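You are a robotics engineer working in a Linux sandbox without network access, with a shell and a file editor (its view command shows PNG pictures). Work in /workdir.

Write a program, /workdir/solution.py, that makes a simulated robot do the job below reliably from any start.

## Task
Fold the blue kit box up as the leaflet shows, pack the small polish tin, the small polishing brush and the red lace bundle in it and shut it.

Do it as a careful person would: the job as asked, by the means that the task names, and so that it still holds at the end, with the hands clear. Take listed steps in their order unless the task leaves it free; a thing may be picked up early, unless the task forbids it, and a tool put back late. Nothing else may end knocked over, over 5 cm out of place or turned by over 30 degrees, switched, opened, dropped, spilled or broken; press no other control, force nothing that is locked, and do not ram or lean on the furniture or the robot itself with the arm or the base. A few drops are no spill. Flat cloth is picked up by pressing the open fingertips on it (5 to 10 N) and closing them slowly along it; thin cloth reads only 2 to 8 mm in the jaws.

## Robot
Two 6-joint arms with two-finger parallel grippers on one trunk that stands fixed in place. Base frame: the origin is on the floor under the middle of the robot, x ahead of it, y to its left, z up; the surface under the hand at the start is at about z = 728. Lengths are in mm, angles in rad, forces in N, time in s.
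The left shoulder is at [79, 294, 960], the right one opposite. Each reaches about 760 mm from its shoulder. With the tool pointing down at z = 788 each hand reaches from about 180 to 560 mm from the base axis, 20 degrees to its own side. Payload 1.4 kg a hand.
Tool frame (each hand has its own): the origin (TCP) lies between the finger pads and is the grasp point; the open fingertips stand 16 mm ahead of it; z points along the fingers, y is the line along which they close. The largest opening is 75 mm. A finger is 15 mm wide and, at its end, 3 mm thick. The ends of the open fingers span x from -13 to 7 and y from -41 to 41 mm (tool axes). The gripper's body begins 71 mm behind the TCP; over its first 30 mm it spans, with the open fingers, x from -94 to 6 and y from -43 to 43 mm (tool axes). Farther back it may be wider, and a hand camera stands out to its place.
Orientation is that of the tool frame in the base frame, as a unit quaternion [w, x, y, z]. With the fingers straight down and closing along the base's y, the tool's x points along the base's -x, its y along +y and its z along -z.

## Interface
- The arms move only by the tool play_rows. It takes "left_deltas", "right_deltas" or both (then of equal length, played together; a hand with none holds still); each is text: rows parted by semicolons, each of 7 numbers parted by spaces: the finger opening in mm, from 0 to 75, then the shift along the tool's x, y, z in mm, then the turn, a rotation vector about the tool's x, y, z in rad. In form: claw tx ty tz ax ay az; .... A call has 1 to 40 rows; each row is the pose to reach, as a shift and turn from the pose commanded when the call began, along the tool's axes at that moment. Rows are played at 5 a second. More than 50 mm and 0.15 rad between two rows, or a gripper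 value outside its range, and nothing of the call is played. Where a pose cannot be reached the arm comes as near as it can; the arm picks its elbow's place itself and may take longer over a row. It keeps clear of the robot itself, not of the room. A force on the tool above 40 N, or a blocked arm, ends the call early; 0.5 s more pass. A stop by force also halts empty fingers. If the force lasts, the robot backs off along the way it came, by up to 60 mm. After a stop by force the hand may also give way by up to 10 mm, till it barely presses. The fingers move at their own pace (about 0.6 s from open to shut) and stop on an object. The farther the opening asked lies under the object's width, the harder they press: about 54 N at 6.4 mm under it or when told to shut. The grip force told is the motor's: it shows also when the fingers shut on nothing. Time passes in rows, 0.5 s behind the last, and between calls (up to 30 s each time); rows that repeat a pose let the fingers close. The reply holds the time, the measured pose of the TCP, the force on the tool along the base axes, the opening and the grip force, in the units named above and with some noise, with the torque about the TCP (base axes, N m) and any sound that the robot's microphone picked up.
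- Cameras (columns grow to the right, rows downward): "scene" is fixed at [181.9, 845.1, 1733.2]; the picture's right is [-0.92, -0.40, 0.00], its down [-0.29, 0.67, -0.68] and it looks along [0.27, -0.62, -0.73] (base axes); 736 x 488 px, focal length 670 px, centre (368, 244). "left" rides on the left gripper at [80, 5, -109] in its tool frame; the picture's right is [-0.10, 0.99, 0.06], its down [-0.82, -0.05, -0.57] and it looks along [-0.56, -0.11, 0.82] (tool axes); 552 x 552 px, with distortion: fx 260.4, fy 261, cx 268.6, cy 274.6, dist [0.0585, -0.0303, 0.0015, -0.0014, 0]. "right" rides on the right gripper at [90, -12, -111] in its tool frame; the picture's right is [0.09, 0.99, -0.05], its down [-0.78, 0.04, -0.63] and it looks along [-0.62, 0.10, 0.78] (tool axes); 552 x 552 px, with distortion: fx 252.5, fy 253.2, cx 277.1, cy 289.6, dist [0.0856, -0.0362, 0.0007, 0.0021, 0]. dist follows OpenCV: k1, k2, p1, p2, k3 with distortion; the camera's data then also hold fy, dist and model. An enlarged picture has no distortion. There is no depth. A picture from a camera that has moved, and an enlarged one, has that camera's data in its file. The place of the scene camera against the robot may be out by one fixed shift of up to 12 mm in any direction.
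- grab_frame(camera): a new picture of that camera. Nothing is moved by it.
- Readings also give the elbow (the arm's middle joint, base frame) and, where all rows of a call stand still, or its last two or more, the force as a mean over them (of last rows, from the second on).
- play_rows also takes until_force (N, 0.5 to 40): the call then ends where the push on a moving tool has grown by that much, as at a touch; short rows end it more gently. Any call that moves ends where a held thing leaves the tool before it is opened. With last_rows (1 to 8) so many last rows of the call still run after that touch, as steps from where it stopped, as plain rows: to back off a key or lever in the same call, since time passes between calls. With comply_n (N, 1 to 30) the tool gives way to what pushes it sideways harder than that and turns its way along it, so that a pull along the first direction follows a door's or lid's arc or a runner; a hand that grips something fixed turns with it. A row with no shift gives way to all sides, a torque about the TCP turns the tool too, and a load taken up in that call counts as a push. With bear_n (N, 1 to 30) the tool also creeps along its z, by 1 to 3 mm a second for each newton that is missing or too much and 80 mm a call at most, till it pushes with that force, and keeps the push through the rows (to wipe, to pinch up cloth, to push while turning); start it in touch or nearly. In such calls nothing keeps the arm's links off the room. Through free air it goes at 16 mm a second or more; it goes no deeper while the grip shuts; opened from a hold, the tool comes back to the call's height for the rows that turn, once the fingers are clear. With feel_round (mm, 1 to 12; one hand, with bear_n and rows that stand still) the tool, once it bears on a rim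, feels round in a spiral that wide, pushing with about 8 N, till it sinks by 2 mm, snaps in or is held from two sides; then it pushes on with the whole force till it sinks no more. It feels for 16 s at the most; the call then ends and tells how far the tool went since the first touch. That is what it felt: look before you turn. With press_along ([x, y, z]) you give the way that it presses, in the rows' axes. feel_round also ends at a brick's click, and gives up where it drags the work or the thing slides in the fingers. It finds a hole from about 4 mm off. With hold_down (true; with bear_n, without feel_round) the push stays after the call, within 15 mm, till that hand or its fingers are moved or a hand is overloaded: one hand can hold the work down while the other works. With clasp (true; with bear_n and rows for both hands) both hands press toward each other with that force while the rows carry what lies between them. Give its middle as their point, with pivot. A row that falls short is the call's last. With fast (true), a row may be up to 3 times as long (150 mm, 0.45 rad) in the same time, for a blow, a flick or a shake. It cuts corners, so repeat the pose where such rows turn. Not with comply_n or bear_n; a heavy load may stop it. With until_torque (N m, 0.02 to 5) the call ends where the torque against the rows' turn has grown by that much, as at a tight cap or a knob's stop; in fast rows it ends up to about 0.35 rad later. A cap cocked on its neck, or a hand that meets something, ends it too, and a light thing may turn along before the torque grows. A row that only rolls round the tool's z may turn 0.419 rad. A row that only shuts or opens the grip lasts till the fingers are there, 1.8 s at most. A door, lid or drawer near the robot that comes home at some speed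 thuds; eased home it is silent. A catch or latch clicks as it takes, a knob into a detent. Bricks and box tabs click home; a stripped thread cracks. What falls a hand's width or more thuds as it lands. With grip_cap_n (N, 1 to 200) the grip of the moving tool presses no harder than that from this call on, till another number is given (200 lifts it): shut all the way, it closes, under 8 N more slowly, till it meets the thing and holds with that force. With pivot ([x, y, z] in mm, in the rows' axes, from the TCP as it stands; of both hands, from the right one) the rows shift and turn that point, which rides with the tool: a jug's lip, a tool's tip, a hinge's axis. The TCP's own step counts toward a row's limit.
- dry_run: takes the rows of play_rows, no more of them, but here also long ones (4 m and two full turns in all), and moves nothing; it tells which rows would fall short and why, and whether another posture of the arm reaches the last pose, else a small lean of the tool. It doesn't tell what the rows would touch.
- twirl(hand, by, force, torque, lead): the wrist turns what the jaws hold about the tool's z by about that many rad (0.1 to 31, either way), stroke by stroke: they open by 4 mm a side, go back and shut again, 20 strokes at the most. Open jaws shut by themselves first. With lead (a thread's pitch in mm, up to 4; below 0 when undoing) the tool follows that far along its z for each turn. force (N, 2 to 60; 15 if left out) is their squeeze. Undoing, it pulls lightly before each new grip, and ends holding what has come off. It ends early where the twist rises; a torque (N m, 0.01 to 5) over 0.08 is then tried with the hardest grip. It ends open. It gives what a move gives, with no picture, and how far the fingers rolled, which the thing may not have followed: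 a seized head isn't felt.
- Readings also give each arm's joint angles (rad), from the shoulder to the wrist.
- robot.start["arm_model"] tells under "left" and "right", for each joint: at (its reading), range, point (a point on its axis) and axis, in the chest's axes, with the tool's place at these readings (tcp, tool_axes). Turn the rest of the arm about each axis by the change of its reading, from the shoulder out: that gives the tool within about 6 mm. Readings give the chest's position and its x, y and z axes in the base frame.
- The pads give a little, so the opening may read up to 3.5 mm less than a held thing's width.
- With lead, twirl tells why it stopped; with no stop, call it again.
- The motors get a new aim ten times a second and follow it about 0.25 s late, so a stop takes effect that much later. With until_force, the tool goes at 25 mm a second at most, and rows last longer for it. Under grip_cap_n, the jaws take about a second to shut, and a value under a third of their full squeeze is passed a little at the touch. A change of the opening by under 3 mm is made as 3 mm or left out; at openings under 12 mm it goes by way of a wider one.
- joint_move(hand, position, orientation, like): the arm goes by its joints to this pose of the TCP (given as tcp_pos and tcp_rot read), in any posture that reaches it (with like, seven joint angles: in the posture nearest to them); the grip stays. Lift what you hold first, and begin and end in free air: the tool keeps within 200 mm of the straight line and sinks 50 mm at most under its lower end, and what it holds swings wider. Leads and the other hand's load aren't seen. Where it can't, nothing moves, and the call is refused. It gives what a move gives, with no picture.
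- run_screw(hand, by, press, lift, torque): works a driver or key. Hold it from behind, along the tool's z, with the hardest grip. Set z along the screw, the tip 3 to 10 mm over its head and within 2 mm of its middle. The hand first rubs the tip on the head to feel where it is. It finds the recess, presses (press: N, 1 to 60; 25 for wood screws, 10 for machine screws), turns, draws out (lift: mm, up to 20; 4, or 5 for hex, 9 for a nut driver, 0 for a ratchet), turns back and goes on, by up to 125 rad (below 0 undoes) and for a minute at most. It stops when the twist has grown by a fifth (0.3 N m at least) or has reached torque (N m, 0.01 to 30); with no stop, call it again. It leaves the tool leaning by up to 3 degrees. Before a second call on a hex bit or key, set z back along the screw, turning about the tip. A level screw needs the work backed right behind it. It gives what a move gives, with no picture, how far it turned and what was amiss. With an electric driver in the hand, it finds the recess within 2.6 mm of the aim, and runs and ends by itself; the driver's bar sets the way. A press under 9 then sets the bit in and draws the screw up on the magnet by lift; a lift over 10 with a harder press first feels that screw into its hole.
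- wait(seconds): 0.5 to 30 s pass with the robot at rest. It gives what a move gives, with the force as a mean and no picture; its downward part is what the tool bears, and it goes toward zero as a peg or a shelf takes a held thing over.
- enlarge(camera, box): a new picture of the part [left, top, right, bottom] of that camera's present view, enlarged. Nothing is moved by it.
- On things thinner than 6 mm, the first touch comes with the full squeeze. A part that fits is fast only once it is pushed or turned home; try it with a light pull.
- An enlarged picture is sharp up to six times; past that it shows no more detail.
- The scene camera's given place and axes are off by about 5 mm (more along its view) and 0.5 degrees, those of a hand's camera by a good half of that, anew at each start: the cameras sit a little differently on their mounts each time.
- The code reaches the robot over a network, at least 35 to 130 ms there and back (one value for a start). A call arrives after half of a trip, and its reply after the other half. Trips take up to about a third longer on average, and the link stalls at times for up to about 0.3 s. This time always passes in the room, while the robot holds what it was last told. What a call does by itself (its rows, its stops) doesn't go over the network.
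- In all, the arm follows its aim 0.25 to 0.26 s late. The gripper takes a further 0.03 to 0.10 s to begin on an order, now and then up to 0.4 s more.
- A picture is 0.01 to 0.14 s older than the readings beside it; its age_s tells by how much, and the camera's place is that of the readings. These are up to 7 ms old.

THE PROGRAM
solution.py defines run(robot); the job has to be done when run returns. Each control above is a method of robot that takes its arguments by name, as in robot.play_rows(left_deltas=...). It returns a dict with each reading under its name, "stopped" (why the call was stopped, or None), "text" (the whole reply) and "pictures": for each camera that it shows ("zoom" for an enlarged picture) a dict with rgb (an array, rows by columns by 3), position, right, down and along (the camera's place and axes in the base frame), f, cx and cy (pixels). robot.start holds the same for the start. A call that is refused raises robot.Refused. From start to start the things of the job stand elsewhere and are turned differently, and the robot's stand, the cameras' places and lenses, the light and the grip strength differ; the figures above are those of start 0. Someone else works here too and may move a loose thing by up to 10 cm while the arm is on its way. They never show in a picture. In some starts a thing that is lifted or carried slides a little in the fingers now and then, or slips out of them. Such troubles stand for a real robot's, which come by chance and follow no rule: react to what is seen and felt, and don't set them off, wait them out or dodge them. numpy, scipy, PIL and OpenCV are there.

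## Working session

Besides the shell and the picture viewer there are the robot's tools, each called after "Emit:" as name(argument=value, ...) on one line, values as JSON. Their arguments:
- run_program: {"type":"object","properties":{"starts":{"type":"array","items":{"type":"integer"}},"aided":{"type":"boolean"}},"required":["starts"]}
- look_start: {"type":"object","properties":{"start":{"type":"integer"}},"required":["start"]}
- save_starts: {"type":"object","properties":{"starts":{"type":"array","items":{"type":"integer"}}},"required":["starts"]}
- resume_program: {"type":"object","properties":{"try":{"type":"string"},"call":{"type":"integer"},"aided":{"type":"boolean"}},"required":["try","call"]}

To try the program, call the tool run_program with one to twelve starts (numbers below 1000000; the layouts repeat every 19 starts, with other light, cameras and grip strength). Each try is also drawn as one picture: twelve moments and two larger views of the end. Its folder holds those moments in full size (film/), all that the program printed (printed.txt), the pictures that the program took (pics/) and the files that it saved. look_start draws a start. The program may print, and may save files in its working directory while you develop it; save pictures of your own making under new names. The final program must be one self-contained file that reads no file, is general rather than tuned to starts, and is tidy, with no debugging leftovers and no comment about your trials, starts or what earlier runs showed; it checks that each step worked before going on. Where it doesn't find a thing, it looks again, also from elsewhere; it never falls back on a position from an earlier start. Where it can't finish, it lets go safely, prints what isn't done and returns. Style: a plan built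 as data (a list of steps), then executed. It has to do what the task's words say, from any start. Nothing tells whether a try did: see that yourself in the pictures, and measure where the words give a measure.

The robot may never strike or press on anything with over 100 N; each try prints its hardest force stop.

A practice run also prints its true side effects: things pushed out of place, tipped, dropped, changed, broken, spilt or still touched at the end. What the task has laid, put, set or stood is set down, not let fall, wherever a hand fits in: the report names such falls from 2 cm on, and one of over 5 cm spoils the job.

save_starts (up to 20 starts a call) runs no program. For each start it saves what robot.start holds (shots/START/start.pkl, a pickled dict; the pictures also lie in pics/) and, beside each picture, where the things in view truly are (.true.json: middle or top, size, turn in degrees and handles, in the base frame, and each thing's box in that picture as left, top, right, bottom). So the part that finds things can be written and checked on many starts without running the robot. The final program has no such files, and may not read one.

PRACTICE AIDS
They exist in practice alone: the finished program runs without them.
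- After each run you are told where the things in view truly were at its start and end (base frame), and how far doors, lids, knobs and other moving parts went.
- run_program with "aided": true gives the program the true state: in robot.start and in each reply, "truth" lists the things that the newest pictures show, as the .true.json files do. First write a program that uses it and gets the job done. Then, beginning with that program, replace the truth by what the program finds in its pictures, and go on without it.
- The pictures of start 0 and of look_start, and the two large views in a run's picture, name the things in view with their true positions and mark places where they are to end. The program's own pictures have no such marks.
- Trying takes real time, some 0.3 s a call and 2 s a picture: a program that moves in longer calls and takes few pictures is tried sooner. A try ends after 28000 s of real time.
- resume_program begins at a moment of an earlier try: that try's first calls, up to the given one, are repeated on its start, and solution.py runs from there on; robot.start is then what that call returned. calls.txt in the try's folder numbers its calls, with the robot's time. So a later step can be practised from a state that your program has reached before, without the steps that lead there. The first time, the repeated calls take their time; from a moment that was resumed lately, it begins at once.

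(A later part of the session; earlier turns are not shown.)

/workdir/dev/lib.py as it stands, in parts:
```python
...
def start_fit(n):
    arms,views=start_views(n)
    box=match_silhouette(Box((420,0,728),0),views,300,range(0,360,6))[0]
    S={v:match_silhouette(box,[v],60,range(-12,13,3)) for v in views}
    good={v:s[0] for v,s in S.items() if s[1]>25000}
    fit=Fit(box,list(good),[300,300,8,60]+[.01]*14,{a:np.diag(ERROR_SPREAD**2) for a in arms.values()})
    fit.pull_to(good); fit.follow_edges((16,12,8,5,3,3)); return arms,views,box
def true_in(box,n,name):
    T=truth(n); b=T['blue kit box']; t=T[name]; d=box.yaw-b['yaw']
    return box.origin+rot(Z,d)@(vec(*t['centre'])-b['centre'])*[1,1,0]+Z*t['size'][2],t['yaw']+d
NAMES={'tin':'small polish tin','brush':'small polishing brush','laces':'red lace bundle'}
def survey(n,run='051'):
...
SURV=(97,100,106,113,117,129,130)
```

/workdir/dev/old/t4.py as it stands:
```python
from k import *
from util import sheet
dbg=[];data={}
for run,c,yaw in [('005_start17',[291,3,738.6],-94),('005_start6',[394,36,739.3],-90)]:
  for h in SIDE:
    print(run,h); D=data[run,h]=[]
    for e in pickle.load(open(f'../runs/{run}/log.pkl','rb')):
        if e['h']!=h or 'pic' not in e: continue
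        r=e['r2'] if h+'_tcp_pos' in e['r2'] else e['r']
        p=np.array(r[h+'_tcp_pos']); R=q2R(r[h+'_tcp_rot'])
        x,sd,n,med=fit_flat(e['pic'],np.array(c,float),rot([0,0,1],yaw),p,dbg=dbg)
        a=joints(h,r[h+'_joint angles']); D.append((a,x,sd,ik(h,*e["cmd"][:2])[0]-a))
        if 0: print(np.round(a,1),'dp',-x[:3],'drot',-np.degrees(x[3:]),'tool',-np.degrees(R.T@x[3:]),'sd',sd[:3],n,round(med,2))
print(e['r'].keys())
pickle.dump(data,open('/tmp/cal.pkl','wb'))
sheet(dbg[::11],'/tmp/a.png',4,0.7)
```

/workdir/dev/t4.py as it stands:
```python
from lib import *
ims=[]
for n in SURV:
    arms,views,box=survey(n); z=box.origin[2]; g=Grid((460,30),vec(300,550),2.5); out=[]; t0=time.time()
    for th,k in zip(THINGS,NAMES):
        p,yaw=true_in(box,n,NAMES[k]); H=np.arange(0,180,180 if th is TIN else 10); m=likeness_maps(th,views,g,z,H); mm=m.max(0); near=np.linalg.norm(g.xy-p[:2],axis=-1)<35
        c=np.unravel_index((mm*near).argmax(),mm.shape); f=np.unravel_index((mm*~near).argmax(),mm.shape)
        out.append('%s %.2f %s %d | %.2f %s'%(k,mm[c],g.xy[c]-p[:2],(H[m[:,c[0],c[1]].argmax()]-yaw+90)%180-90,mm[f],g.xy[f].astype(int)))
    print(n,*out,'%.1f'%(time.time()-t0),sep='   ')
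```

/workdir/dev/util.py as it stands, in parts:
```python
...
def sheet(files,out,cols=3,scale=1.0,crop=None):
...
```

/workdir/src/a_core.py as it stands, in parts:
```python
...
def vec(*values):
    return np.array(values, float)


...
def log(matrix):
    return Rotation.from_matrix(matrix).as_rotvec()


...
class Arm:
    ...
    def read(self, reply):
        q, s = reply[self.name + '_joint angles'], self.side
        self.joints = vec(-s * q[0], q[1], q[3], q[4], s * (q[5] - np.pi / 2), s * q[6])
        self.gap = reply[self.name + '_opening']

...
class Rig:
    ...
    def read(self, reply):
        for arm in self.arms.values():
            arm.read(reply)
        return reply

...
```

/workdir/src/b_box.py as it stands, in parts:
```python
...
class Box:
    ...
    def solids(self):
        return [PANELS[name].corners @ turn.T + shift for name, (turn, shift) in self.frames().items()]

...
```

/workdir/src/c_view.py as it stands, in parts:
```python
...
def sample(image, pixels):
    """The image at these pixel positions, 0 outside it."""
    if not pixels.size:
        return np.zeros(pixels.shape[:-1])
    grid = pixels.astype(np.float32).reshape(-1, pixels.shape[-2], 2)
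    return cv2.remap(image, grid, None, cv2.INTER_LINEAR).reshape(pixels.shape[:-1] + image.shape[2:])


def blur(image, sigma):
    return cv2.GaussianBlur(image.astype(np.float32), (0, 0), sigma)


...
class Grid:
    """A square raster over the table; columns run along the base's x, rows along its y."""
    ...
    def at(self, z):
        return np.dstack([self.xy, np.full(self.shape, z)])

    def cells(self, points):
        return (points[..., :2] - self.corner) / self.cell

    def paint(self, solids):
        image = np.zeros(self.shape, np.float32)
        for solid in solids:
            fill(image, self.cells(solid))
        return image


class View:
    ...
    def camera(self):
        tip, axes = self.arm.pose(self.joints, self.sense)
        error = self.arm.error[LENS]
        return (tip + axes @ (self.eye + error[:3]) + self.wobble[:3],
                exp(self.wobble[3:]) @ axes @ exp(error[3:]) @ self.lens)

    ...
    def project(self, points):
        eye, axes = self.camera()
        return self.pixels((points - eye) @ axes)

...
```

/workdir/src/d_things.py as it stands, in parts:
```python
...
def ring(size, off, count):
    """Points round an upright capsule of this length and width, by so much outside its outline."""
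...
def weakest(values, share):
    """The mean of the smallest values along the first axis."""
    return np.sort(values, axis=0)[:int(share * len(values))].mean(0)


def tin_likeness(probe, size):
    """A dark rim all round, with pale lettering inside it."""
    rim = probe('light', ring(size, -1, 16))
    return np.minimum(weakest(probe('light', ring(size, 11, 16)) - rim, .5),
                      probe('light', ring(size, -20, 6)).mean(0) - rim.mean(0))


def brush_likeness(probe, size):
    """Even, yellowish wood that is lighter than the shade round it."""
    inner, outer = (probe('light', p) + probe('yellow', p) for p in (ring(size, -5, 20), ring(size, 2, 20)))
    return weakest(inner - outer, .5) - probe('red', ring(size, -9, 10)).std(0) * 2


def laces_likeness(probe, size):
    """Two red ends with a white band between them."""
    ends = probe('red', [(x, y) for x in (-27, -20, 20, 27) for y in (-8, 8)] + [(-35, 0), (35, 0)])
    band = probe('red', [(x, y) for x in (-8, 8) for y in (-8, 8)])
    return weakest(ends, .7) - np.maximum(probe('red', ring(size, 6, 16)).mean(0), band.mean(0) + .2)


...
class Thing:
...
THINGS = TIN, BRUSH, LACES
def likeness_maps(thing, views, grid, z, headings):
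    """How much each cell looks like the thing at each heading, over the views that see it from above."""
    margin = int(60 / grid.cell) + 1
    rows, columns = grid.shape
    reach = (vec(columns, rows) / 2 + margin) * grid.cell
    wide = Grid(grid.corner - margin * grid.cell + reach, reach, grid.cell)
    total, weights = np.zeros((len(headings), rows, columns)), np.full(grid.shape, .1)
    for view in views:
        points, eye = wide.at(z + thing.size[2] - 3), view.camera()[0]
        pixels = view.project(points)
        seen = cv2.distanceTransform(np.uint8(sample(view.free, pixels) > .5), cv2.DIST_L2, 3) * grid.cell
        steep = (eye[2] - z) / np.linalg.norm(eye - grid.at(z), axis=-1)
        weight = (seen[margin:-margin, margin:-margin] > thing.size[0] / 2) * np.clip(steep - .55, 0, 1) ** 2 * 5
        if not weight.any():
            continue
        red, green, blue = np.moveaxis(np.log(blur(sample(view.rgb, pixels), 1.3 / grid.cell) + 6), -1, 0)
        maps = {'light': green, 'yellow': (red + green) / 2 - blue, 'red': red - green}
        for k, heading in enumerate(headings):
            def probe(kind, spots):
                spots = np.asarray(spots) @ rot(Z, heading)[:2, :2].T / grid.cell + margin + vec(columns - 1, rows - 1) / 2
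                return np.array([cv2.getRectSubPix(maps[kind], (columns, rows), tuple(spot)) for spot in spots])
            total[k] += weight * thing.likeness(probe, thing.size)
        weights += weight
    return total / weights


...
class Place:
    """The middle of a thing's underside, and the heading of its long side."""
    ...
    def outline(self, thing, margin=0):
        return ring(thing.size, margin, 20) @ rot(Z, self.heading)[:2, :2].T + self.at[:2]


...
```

```bash
cd /workdir/src; python3 - <<'E'
s=open('d_things.py').read()
a=s.index('def tin_likeness'); b=s.index('def laces_likeness')
s=s[:a]+'''def tin_likeness(probe, size):
    """A disc full of lettering, with a pale ring and a dark rim, on plain ground."""
    busy = weakest(probe('busy', np.r_[ring(size, -5, 12), ring(size, -17, 6)]), .5)
    rim, pale = (probe('light', ring(size, off, 16)) for off in (-.5, -4.3))
    return (4 * (busy - weakest(probe('busy', ring(size, 19, 16)), .85)) + weakest(pale - rim, .8) / 2
            + np.minimum(weakest(probe('light', ring(size, 13, 16)) - rim, .6), .15))


def brush_likeness(probe, size):
    """Plain, yellowish wood that is lighter than its bristles and the shade round it."""
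    inner, outer = ring(size, -5, 20), ring(size, 2, 20)
    shade = np.minimum(probe('light', outer), probe('low', ring(size, -2, 20)))
    contrast = probe('light', inner) - shade + probe('yellow', inner) - probe('yellow', ring(size, 5, 20))
    return weakest(np.minimum(contrast, .6), .6) - 3 * probe('busy', ring(size, -13, 10)).mean(0)


'''+s[b:]
s=s.replace('''        maps = {'light': green, 'yellow': (red + green) / 2 - blue, 'red': red - green}
''','''        maps = {'light': green, 'yellow': (red + green) / 2 - blue, 'red': red - green,
                'low': np.log(sample(view.rgb, view.project(wide.at(z + 4)))[..., 1] + 6),
                'busy': blur(np.minimum(np.hypot(*np.gradient(green)) / grid.cell, .06), 3 / grid.cell)}
''')
open('d_things.py','w').write(s)
E
cd ../dev; sed -i 's/s\[1\]>25000/s[1]>9000/' lib.py; python3 t4.py
```

```text
97   tin 0.09 [-7.4  4.4] -14 | 0.19 [462 150]   brush 0.53 [0.3 0.1] -4 | 0.22 [467 150]   laces 0.50 [-0.5  0.4] -2 | 0.04 [337  15]   5.4
100   tin 0.21 [-2.4  6.8] -49 | 0.09 [ 515 -410]   brush 0.31 [3.4 0.3] 0 | 0.22 [ 505 -352]   laces 0.60 [-0.   2.7] 4 | 0.02 [610 340]   5.4
106   tin 0.18 [ 1.9 -0.5] 5 | 0.14 [ 355 -275]   brush 0.39 [ 3.  -0.9] 1 | 0.15 [ 445 -432]   laces 0.58 [-0.9  3.8] -3 | 0.05 [522 245]   5.9
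113   tin 0.35 [-2.5 -0.8] -83 | 0.16 [ 455 -190]   brush 0.09 [-4.8  0.2] 4 | 0.16 [ 470 -407]   laces 0.62 [0.6 1.9] 0 | 0.04 [535 132]   5.3
117   tin 0.13 [13.1 -8.3] -71 | 0.11 [560 420]   brush 0.33 [7.1 2.7] 5 | 0.20 [635 400]   laces 0.48 [ 0.5 -1.2] -3 | 0.03 [540 155]   4.9
129   tin 0.12 [-2.6 -0.8] -58 | 0.18 [ 435 -267]   brush 0.33 [-0.  -1.6] 3 | 0.11 [ 437 -270]   laces 0.81 [ 2.3 -1.2] 0 | 0.05 [ 427 -312]   5.2
130   tin 0.00 [ -80.4 -947.6] 60 | 0.11 [442 -72]   brush 0.44 [-1.  -0.8] -3 | 0.23 [ 435 -347]   laces 0.54 [0.6 1.1] -4 | 0.04 [695 237]   5.0
```

```bash
cd /workdir/src; python3 - <<'E'
s=open('d_things.py').read()
s=s.replace('''    contrast = probe('light', inner) - shade + probe('yellow', inner) - probe('yellow', ring(size, 5, 20))
    return weakest(np.minimum(contrast, .6), .6) - 3 * probe('busy', ring(size, -13, 10)).mean(0)
''','''    yellower = np.minimum(probe('yellow', inner) - probe('yellow', ring(size, 5, 20)), .25)
    return (weakest(np.minimum(probe('light', inner) - shade, .4) + yellower, .7)
            - 3 * probe('busy', ring(size, -13, 10)).mean(0) - probe('yellow', inner).std(0))
''')
s+='''

def distance_to(mask, grid):
    return cv2.distanceTransform(np.uint8(mask == 0), cv2.DIST_L2, 5) * grid.cell


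class TableMap:
    """How far each spot lies inside the table's edge, and from whatever has to stay where it is."""

    def __init__(self, views, box, places):
        self.grid = grid = Grid((500, 0), vec(400, 620), 2.5)
        points, steeps, edges, woods = grid.at(box.origin[2] + 3), [], [], []
        for view in views:
            pixels, eye = view.project(points), view.camera()[0]
            seen = cv2.erode(sample(view.free, pixels), np.ones((7, 7))) > .99
            steeps.append(seen * np.clip((eye[2] - points[..., 2]) / np.linalg.norm(eye - points, axis=-1) - .35, 0, 1) ** 2)
            slope = np.hypot(*np.gradient(np.log(blur(sample(view.rgb, pixels), .7) + 8), axis=(0, 1))).max(-1)
            edges.append(np.clip(cv2.dilate(slope, np.ones((3, 3))) / .05 - .5, 0, 1))
            woods.append(sample(view.tint, pixels) < .2)
        edge, wood = ((np.array(steeps) * values).sum(0) / (sum(steeps) + .002) for values in (edges, woods))
        loose = grid.paint(box.solids() + [place.outline(thing, 10) for thing, place in places.items()])
        loose = distance_to(loose, grid) < 12
        _, marks, sizes, _ = cv2.connectedComponentsWithStats(np.uint8((edge > .42) & ~loose))
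        outlined = (marks > 0) & (sizes[:, 2:4].max(1) * grid.cell > 32)[marks]
        bare = cv2.morphologyEx(np.uint8((wood > .6) & ~outlined | loose), cv2.MORPH_OPEN, np.ones((5, 5)))
        regions = cv2.connectedComponents(bare, connectivity=4)[1]
        bare = regions == regions[tuple(np.rint(grid.cells(box.origin)[::-1]).astype(int))]
        table = grid.paint([grid.xy[bare & (wood > .6)]])
        self.inland = distance_to(1 - table, grid)
        self.room = distance_to((self.inland > 15) & ~bare, grid)

    def inland_at(self, points):
        return sample(self.inland, self.grid.cells(points))

    def room_at(self, points):
        return sample(self.room - 100, self.grid.cells(points)) + 100
'''
open('d_things.py','w').write(s)
E
cd ../dev; python3 t4.py | cut -d' ' -f1,10-; cat > t5.py <<'E'
from lib import *
ims=[]
for n in SURV:
    arms,views,box=survey(n); pl={th:Place(*true_in(box,n,NAMES[k])) for th,k in zip(THINGS,NAMES)}; t=TableMap(views,box,pl)
    im=np.dstack([np.clip(t.room*3+60*(t.room>0),0,255),np.clip(t.inland*2+60*(t.inland>0),0,200),t.grid.paint(box.solids())*255]).astype(np.uint8)[::-1]; ims.append(im)
sheet(ims,'/tmp/s.png',7,.8)
E
python3 t5.py
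```

```text
97 | 0.19 [462 150]   brush 0.47 [0.3 0.1] 5 | 0.10 [512 207]   laces 0.50 [-0.5  0.4] -2 | 0.04 [337  15]   5.9
100 | 0.09 [ 515 -410]   brush 0.30 [3.4 0.3] 0 | 0.14 [ 612 -490]   laces 0.60 [-0.   2.7] 4 | 0.02 [610 340]   5.1
106 | 0.14 [ 355 -275]   brush 0.33 [ 3.  -0.9] 1 | 0.09 [675  85]   laces 0.58 [-0.9  3.8] -3 | 0.05 [522 245]   5.2
113 0.16 [ 455 -190]   brush 0.07 [-7.3  0.2] 4 | 0.06 [230 295]   laces 0.62 [0.6 1.9] 0 | 0.04 [535 132]   5.6
117 0.11 [560 420]   brush 0.26 [7.1 2.7] 5 | 0.14 [635 397]   laces 0.48 [ 0.5 -1.2] -3 | 0.03 [540 155]   5.7
129 0.18 [ 435 -267]   brush 0.28 [-0.  -1.6] 3 | 0.07 [ 440 -447]   laces 0.81 [ 2.3 -1.2] 0 | 0.05 [ 427 -312]   5.2
130 | 0.11 [442 -72]   brush 0.32 [-1.  -0.8] -3 | 0.11 [660 205]   laces 0.54 [0.6 1.1] -4 | 0.04 [695 237]   5.6
```

View /tmp/s.png

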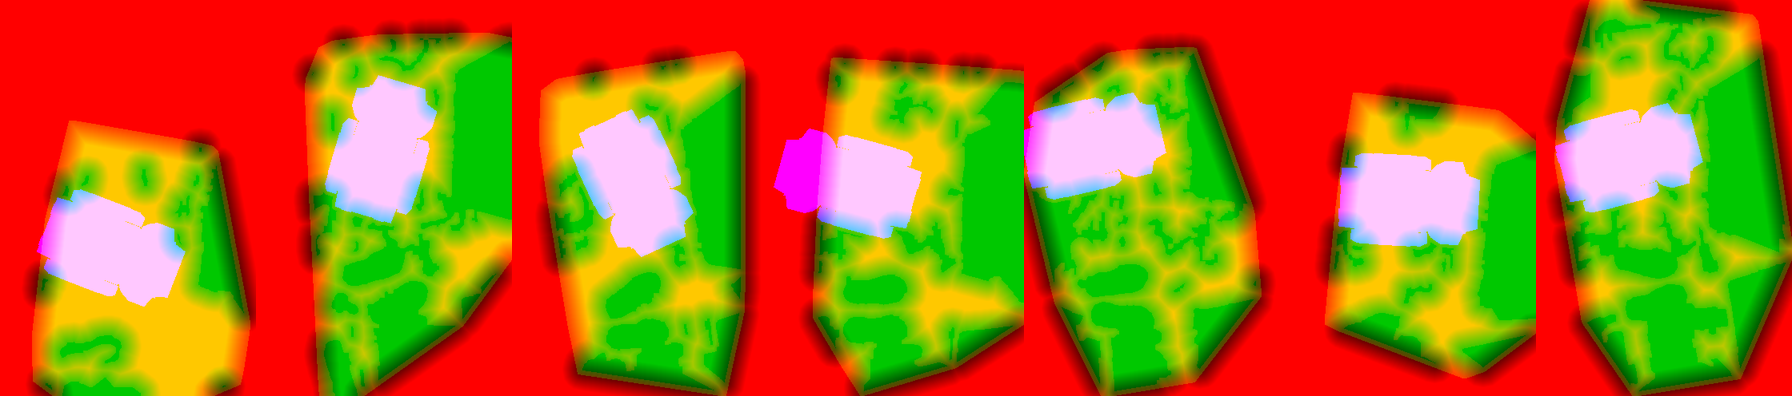

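```bash
cd /workdir/dev; cat > t6.py <<'E'
from lib import *
A=[];B=[]
for n in SURV:
    arms,views,box=survey(n); grid=Grid((500,0),vec(400,620),2.5); points=grid.at(box.origin[2]+4); S=[];E=[];K=[]
    for view in views:
        pixels, eye = view.project(points), view.camera()[0]
        seen = cv2.erode(sample(view.free, pixels), np.ones((7, 7))) > .99
        S.append(seen * np.clip((eye[2] - points[..., 2]) / np.linalg.norm(eye - points, axis=-1) - .4, 0, .25))
        l=np.log(blur(sample(view.rgb, pixels), .6) + 8)
        E.append(np.minimum(cv2.dilate(np.hypot(*np.gradient(l, axis=(0, 1))).max(-1),np.ones((3,3))),.2)/.2)
        K.append(np.minimum(cv2.dilate(cv2.morphologyEx(l[...,0],cv2.MORPH_BLACKHAT,np.ones((7,7))),np.ones((3,3))),.4)/.4)
    for out,v in (A,E),(B,K): out.append(cv2.applyColorMap(np.uint8(255*(np.array(S)*v).sum(0)/(sum(S)+.002))[::-1],cv2.COLORMAP_TURBO)[...,::-1].copy())
sheet(A+B,'/tmp/s.png',7,.8)
E
python3 t6.py
```

```text
(no output)
```

View /tmp/s.png

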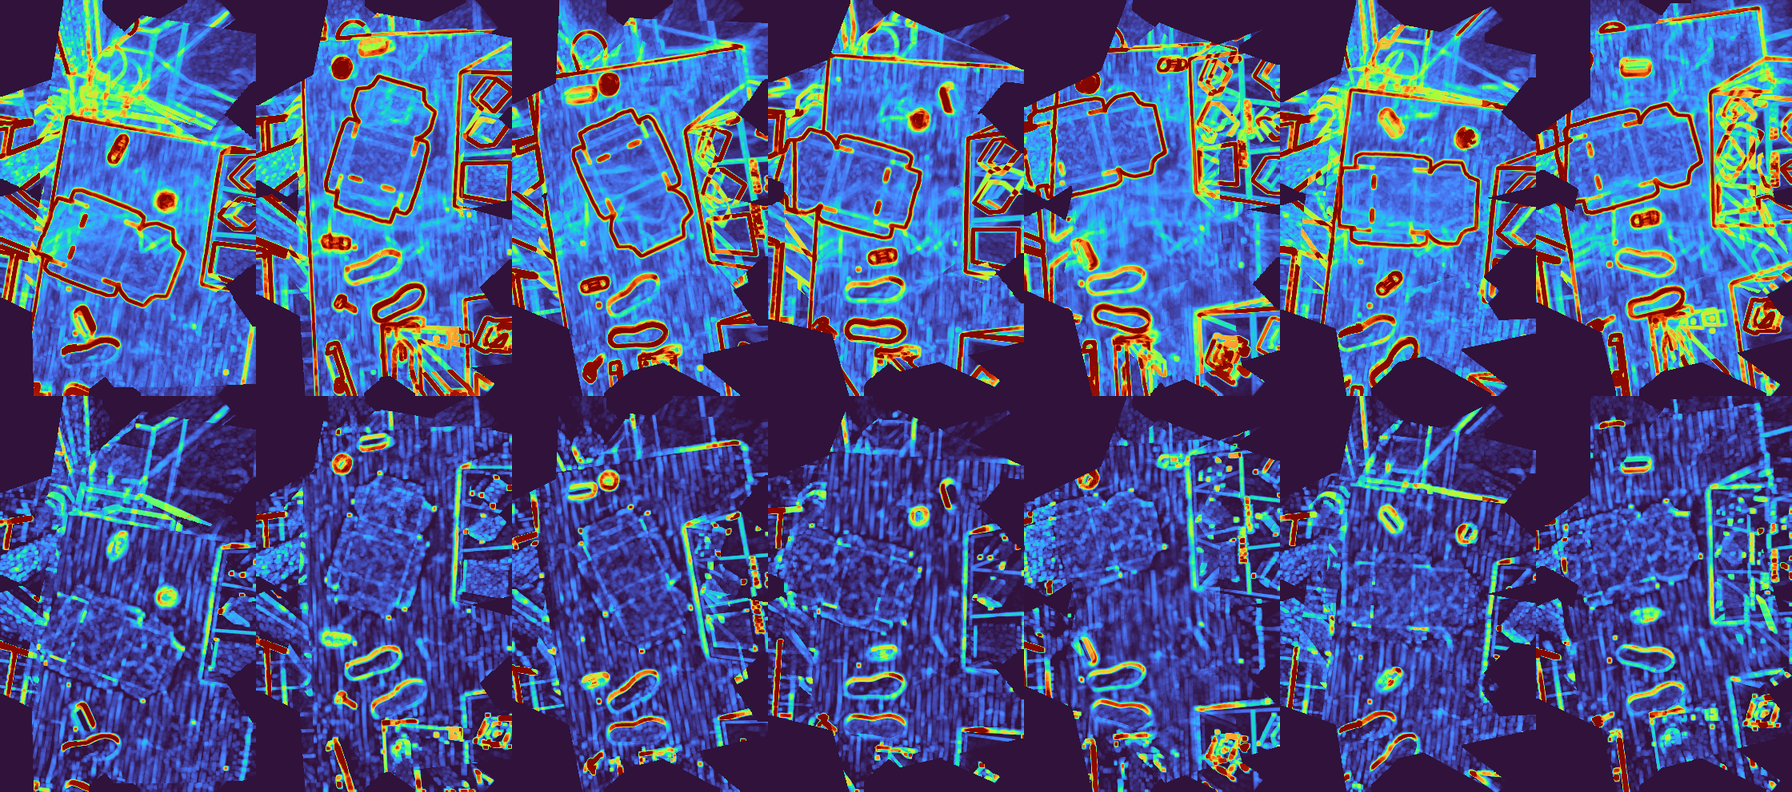

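```bash
cd /workdir && ls -la . src dev
```

```text
.:
total 72
drwxr-xr-x  8 agent agent  4096 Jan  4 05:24 .
drwxr-xr-x 22 root  root   4096 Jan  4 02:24 ..
drwxr-xr-x  3 agent agent  4096 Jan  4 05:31 dev
drwxr-xr-x  2 agent agent  4096 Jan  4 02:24 pics
drwxr-xr-x 58 agent agent  4096 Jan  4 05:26 runs
drwxr-xr-x 59 agent agent  4096 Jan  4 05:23 shots
-rw-r--r--  1 agent agent 31835 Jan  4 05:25 solution.py
drwxr-xr-x  2 agent agent  4096 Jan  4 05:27 src
drwxr-xr-x  3 agent agent  4096 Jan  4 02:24 start0

dev:
total 152
drwxr-xr-x 3 agent agent  4096 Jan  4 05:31 .
drwxr-xr-x 8 agent agent  4096 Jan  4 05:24 ..
-rw-r--r-- 1 agent agent 12398 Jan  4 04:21 core.py
-rw-r--r-- 1 agent agent  1057 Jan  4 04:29 fake.py
-rw-r--r-- 1 agent agent  4883 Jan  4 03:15 flat.py
-rw-r--r-- 1 agent agent 13070 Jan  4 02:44 k.py
-rw-r--r-- 1 agent agent  1226 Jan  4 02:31 kin0.py
-rw-r--r-- 1 agent agent   311 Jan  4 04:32 last.py
-rw-r--r-- 1 agent agent  2589 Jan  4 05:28 lib.py
-rw-r--r-- 1 agent agent  3817 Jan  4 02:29 lib0.py
-rw-r--r-- 1 agent agent   832 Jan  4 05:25 mk.py
-rw-r--r-- 1 agent agent   598 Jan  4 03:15 mk_old.py
-rw-r--r-- 1 agent agent  3197 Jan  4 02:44 mv1.py
drwxr-xr-x 2 agent agent  4096 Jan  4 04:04 old
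-rw-r--r-- 1 agent agent   832 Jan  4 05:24 t1.py
-rw-r--r-- 1 agent agent   788 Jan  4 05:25 t2.py
-rw-r--r-- 1 agent agent  1070 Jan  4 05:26 t3.py
-rw-r--r-- 1 agent agent   650 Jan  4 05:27 t4.py
-rw-r--r-- 1 agent agent   365 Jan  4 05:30 t5.py
-rw-r--r-- 1 agent agent   904 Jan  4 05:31 t6.py
-rw-r--r-- 1 agent agent  1485 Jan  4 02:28 util.py
-rw-r--r-- 1 agent agent  4830 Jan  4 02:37 vis0.py
-rw-r--r-- 1 agent agent  5496 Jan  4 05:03 x0.py
-rw-r--r-- 1 agent agent  9881 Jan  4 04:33 x1.py
-rw-r--r-- 1 agent agent  7169 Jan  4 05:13 x2.py
-rw-r--r-- 1 agent agent  1754 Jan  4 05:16 x3.py

src:
total 52
drwxr-xr-x 2 agent agent  4096 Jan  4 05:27 .
drwxr-xr-x 8 agent agent  4096 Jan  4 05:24 ..
-rw-r--r-- 1 agent agent 12434 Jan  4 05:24 a_core.py
-rw-r--r-- 1 agent agent  6367 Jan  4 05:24 b_box.py
-rw-r--r-- 1 agent agent 12281 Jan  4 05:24 c_view.py
-rw-r--r-- 1 agent agent  7173 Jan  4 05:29 d_things.py
```

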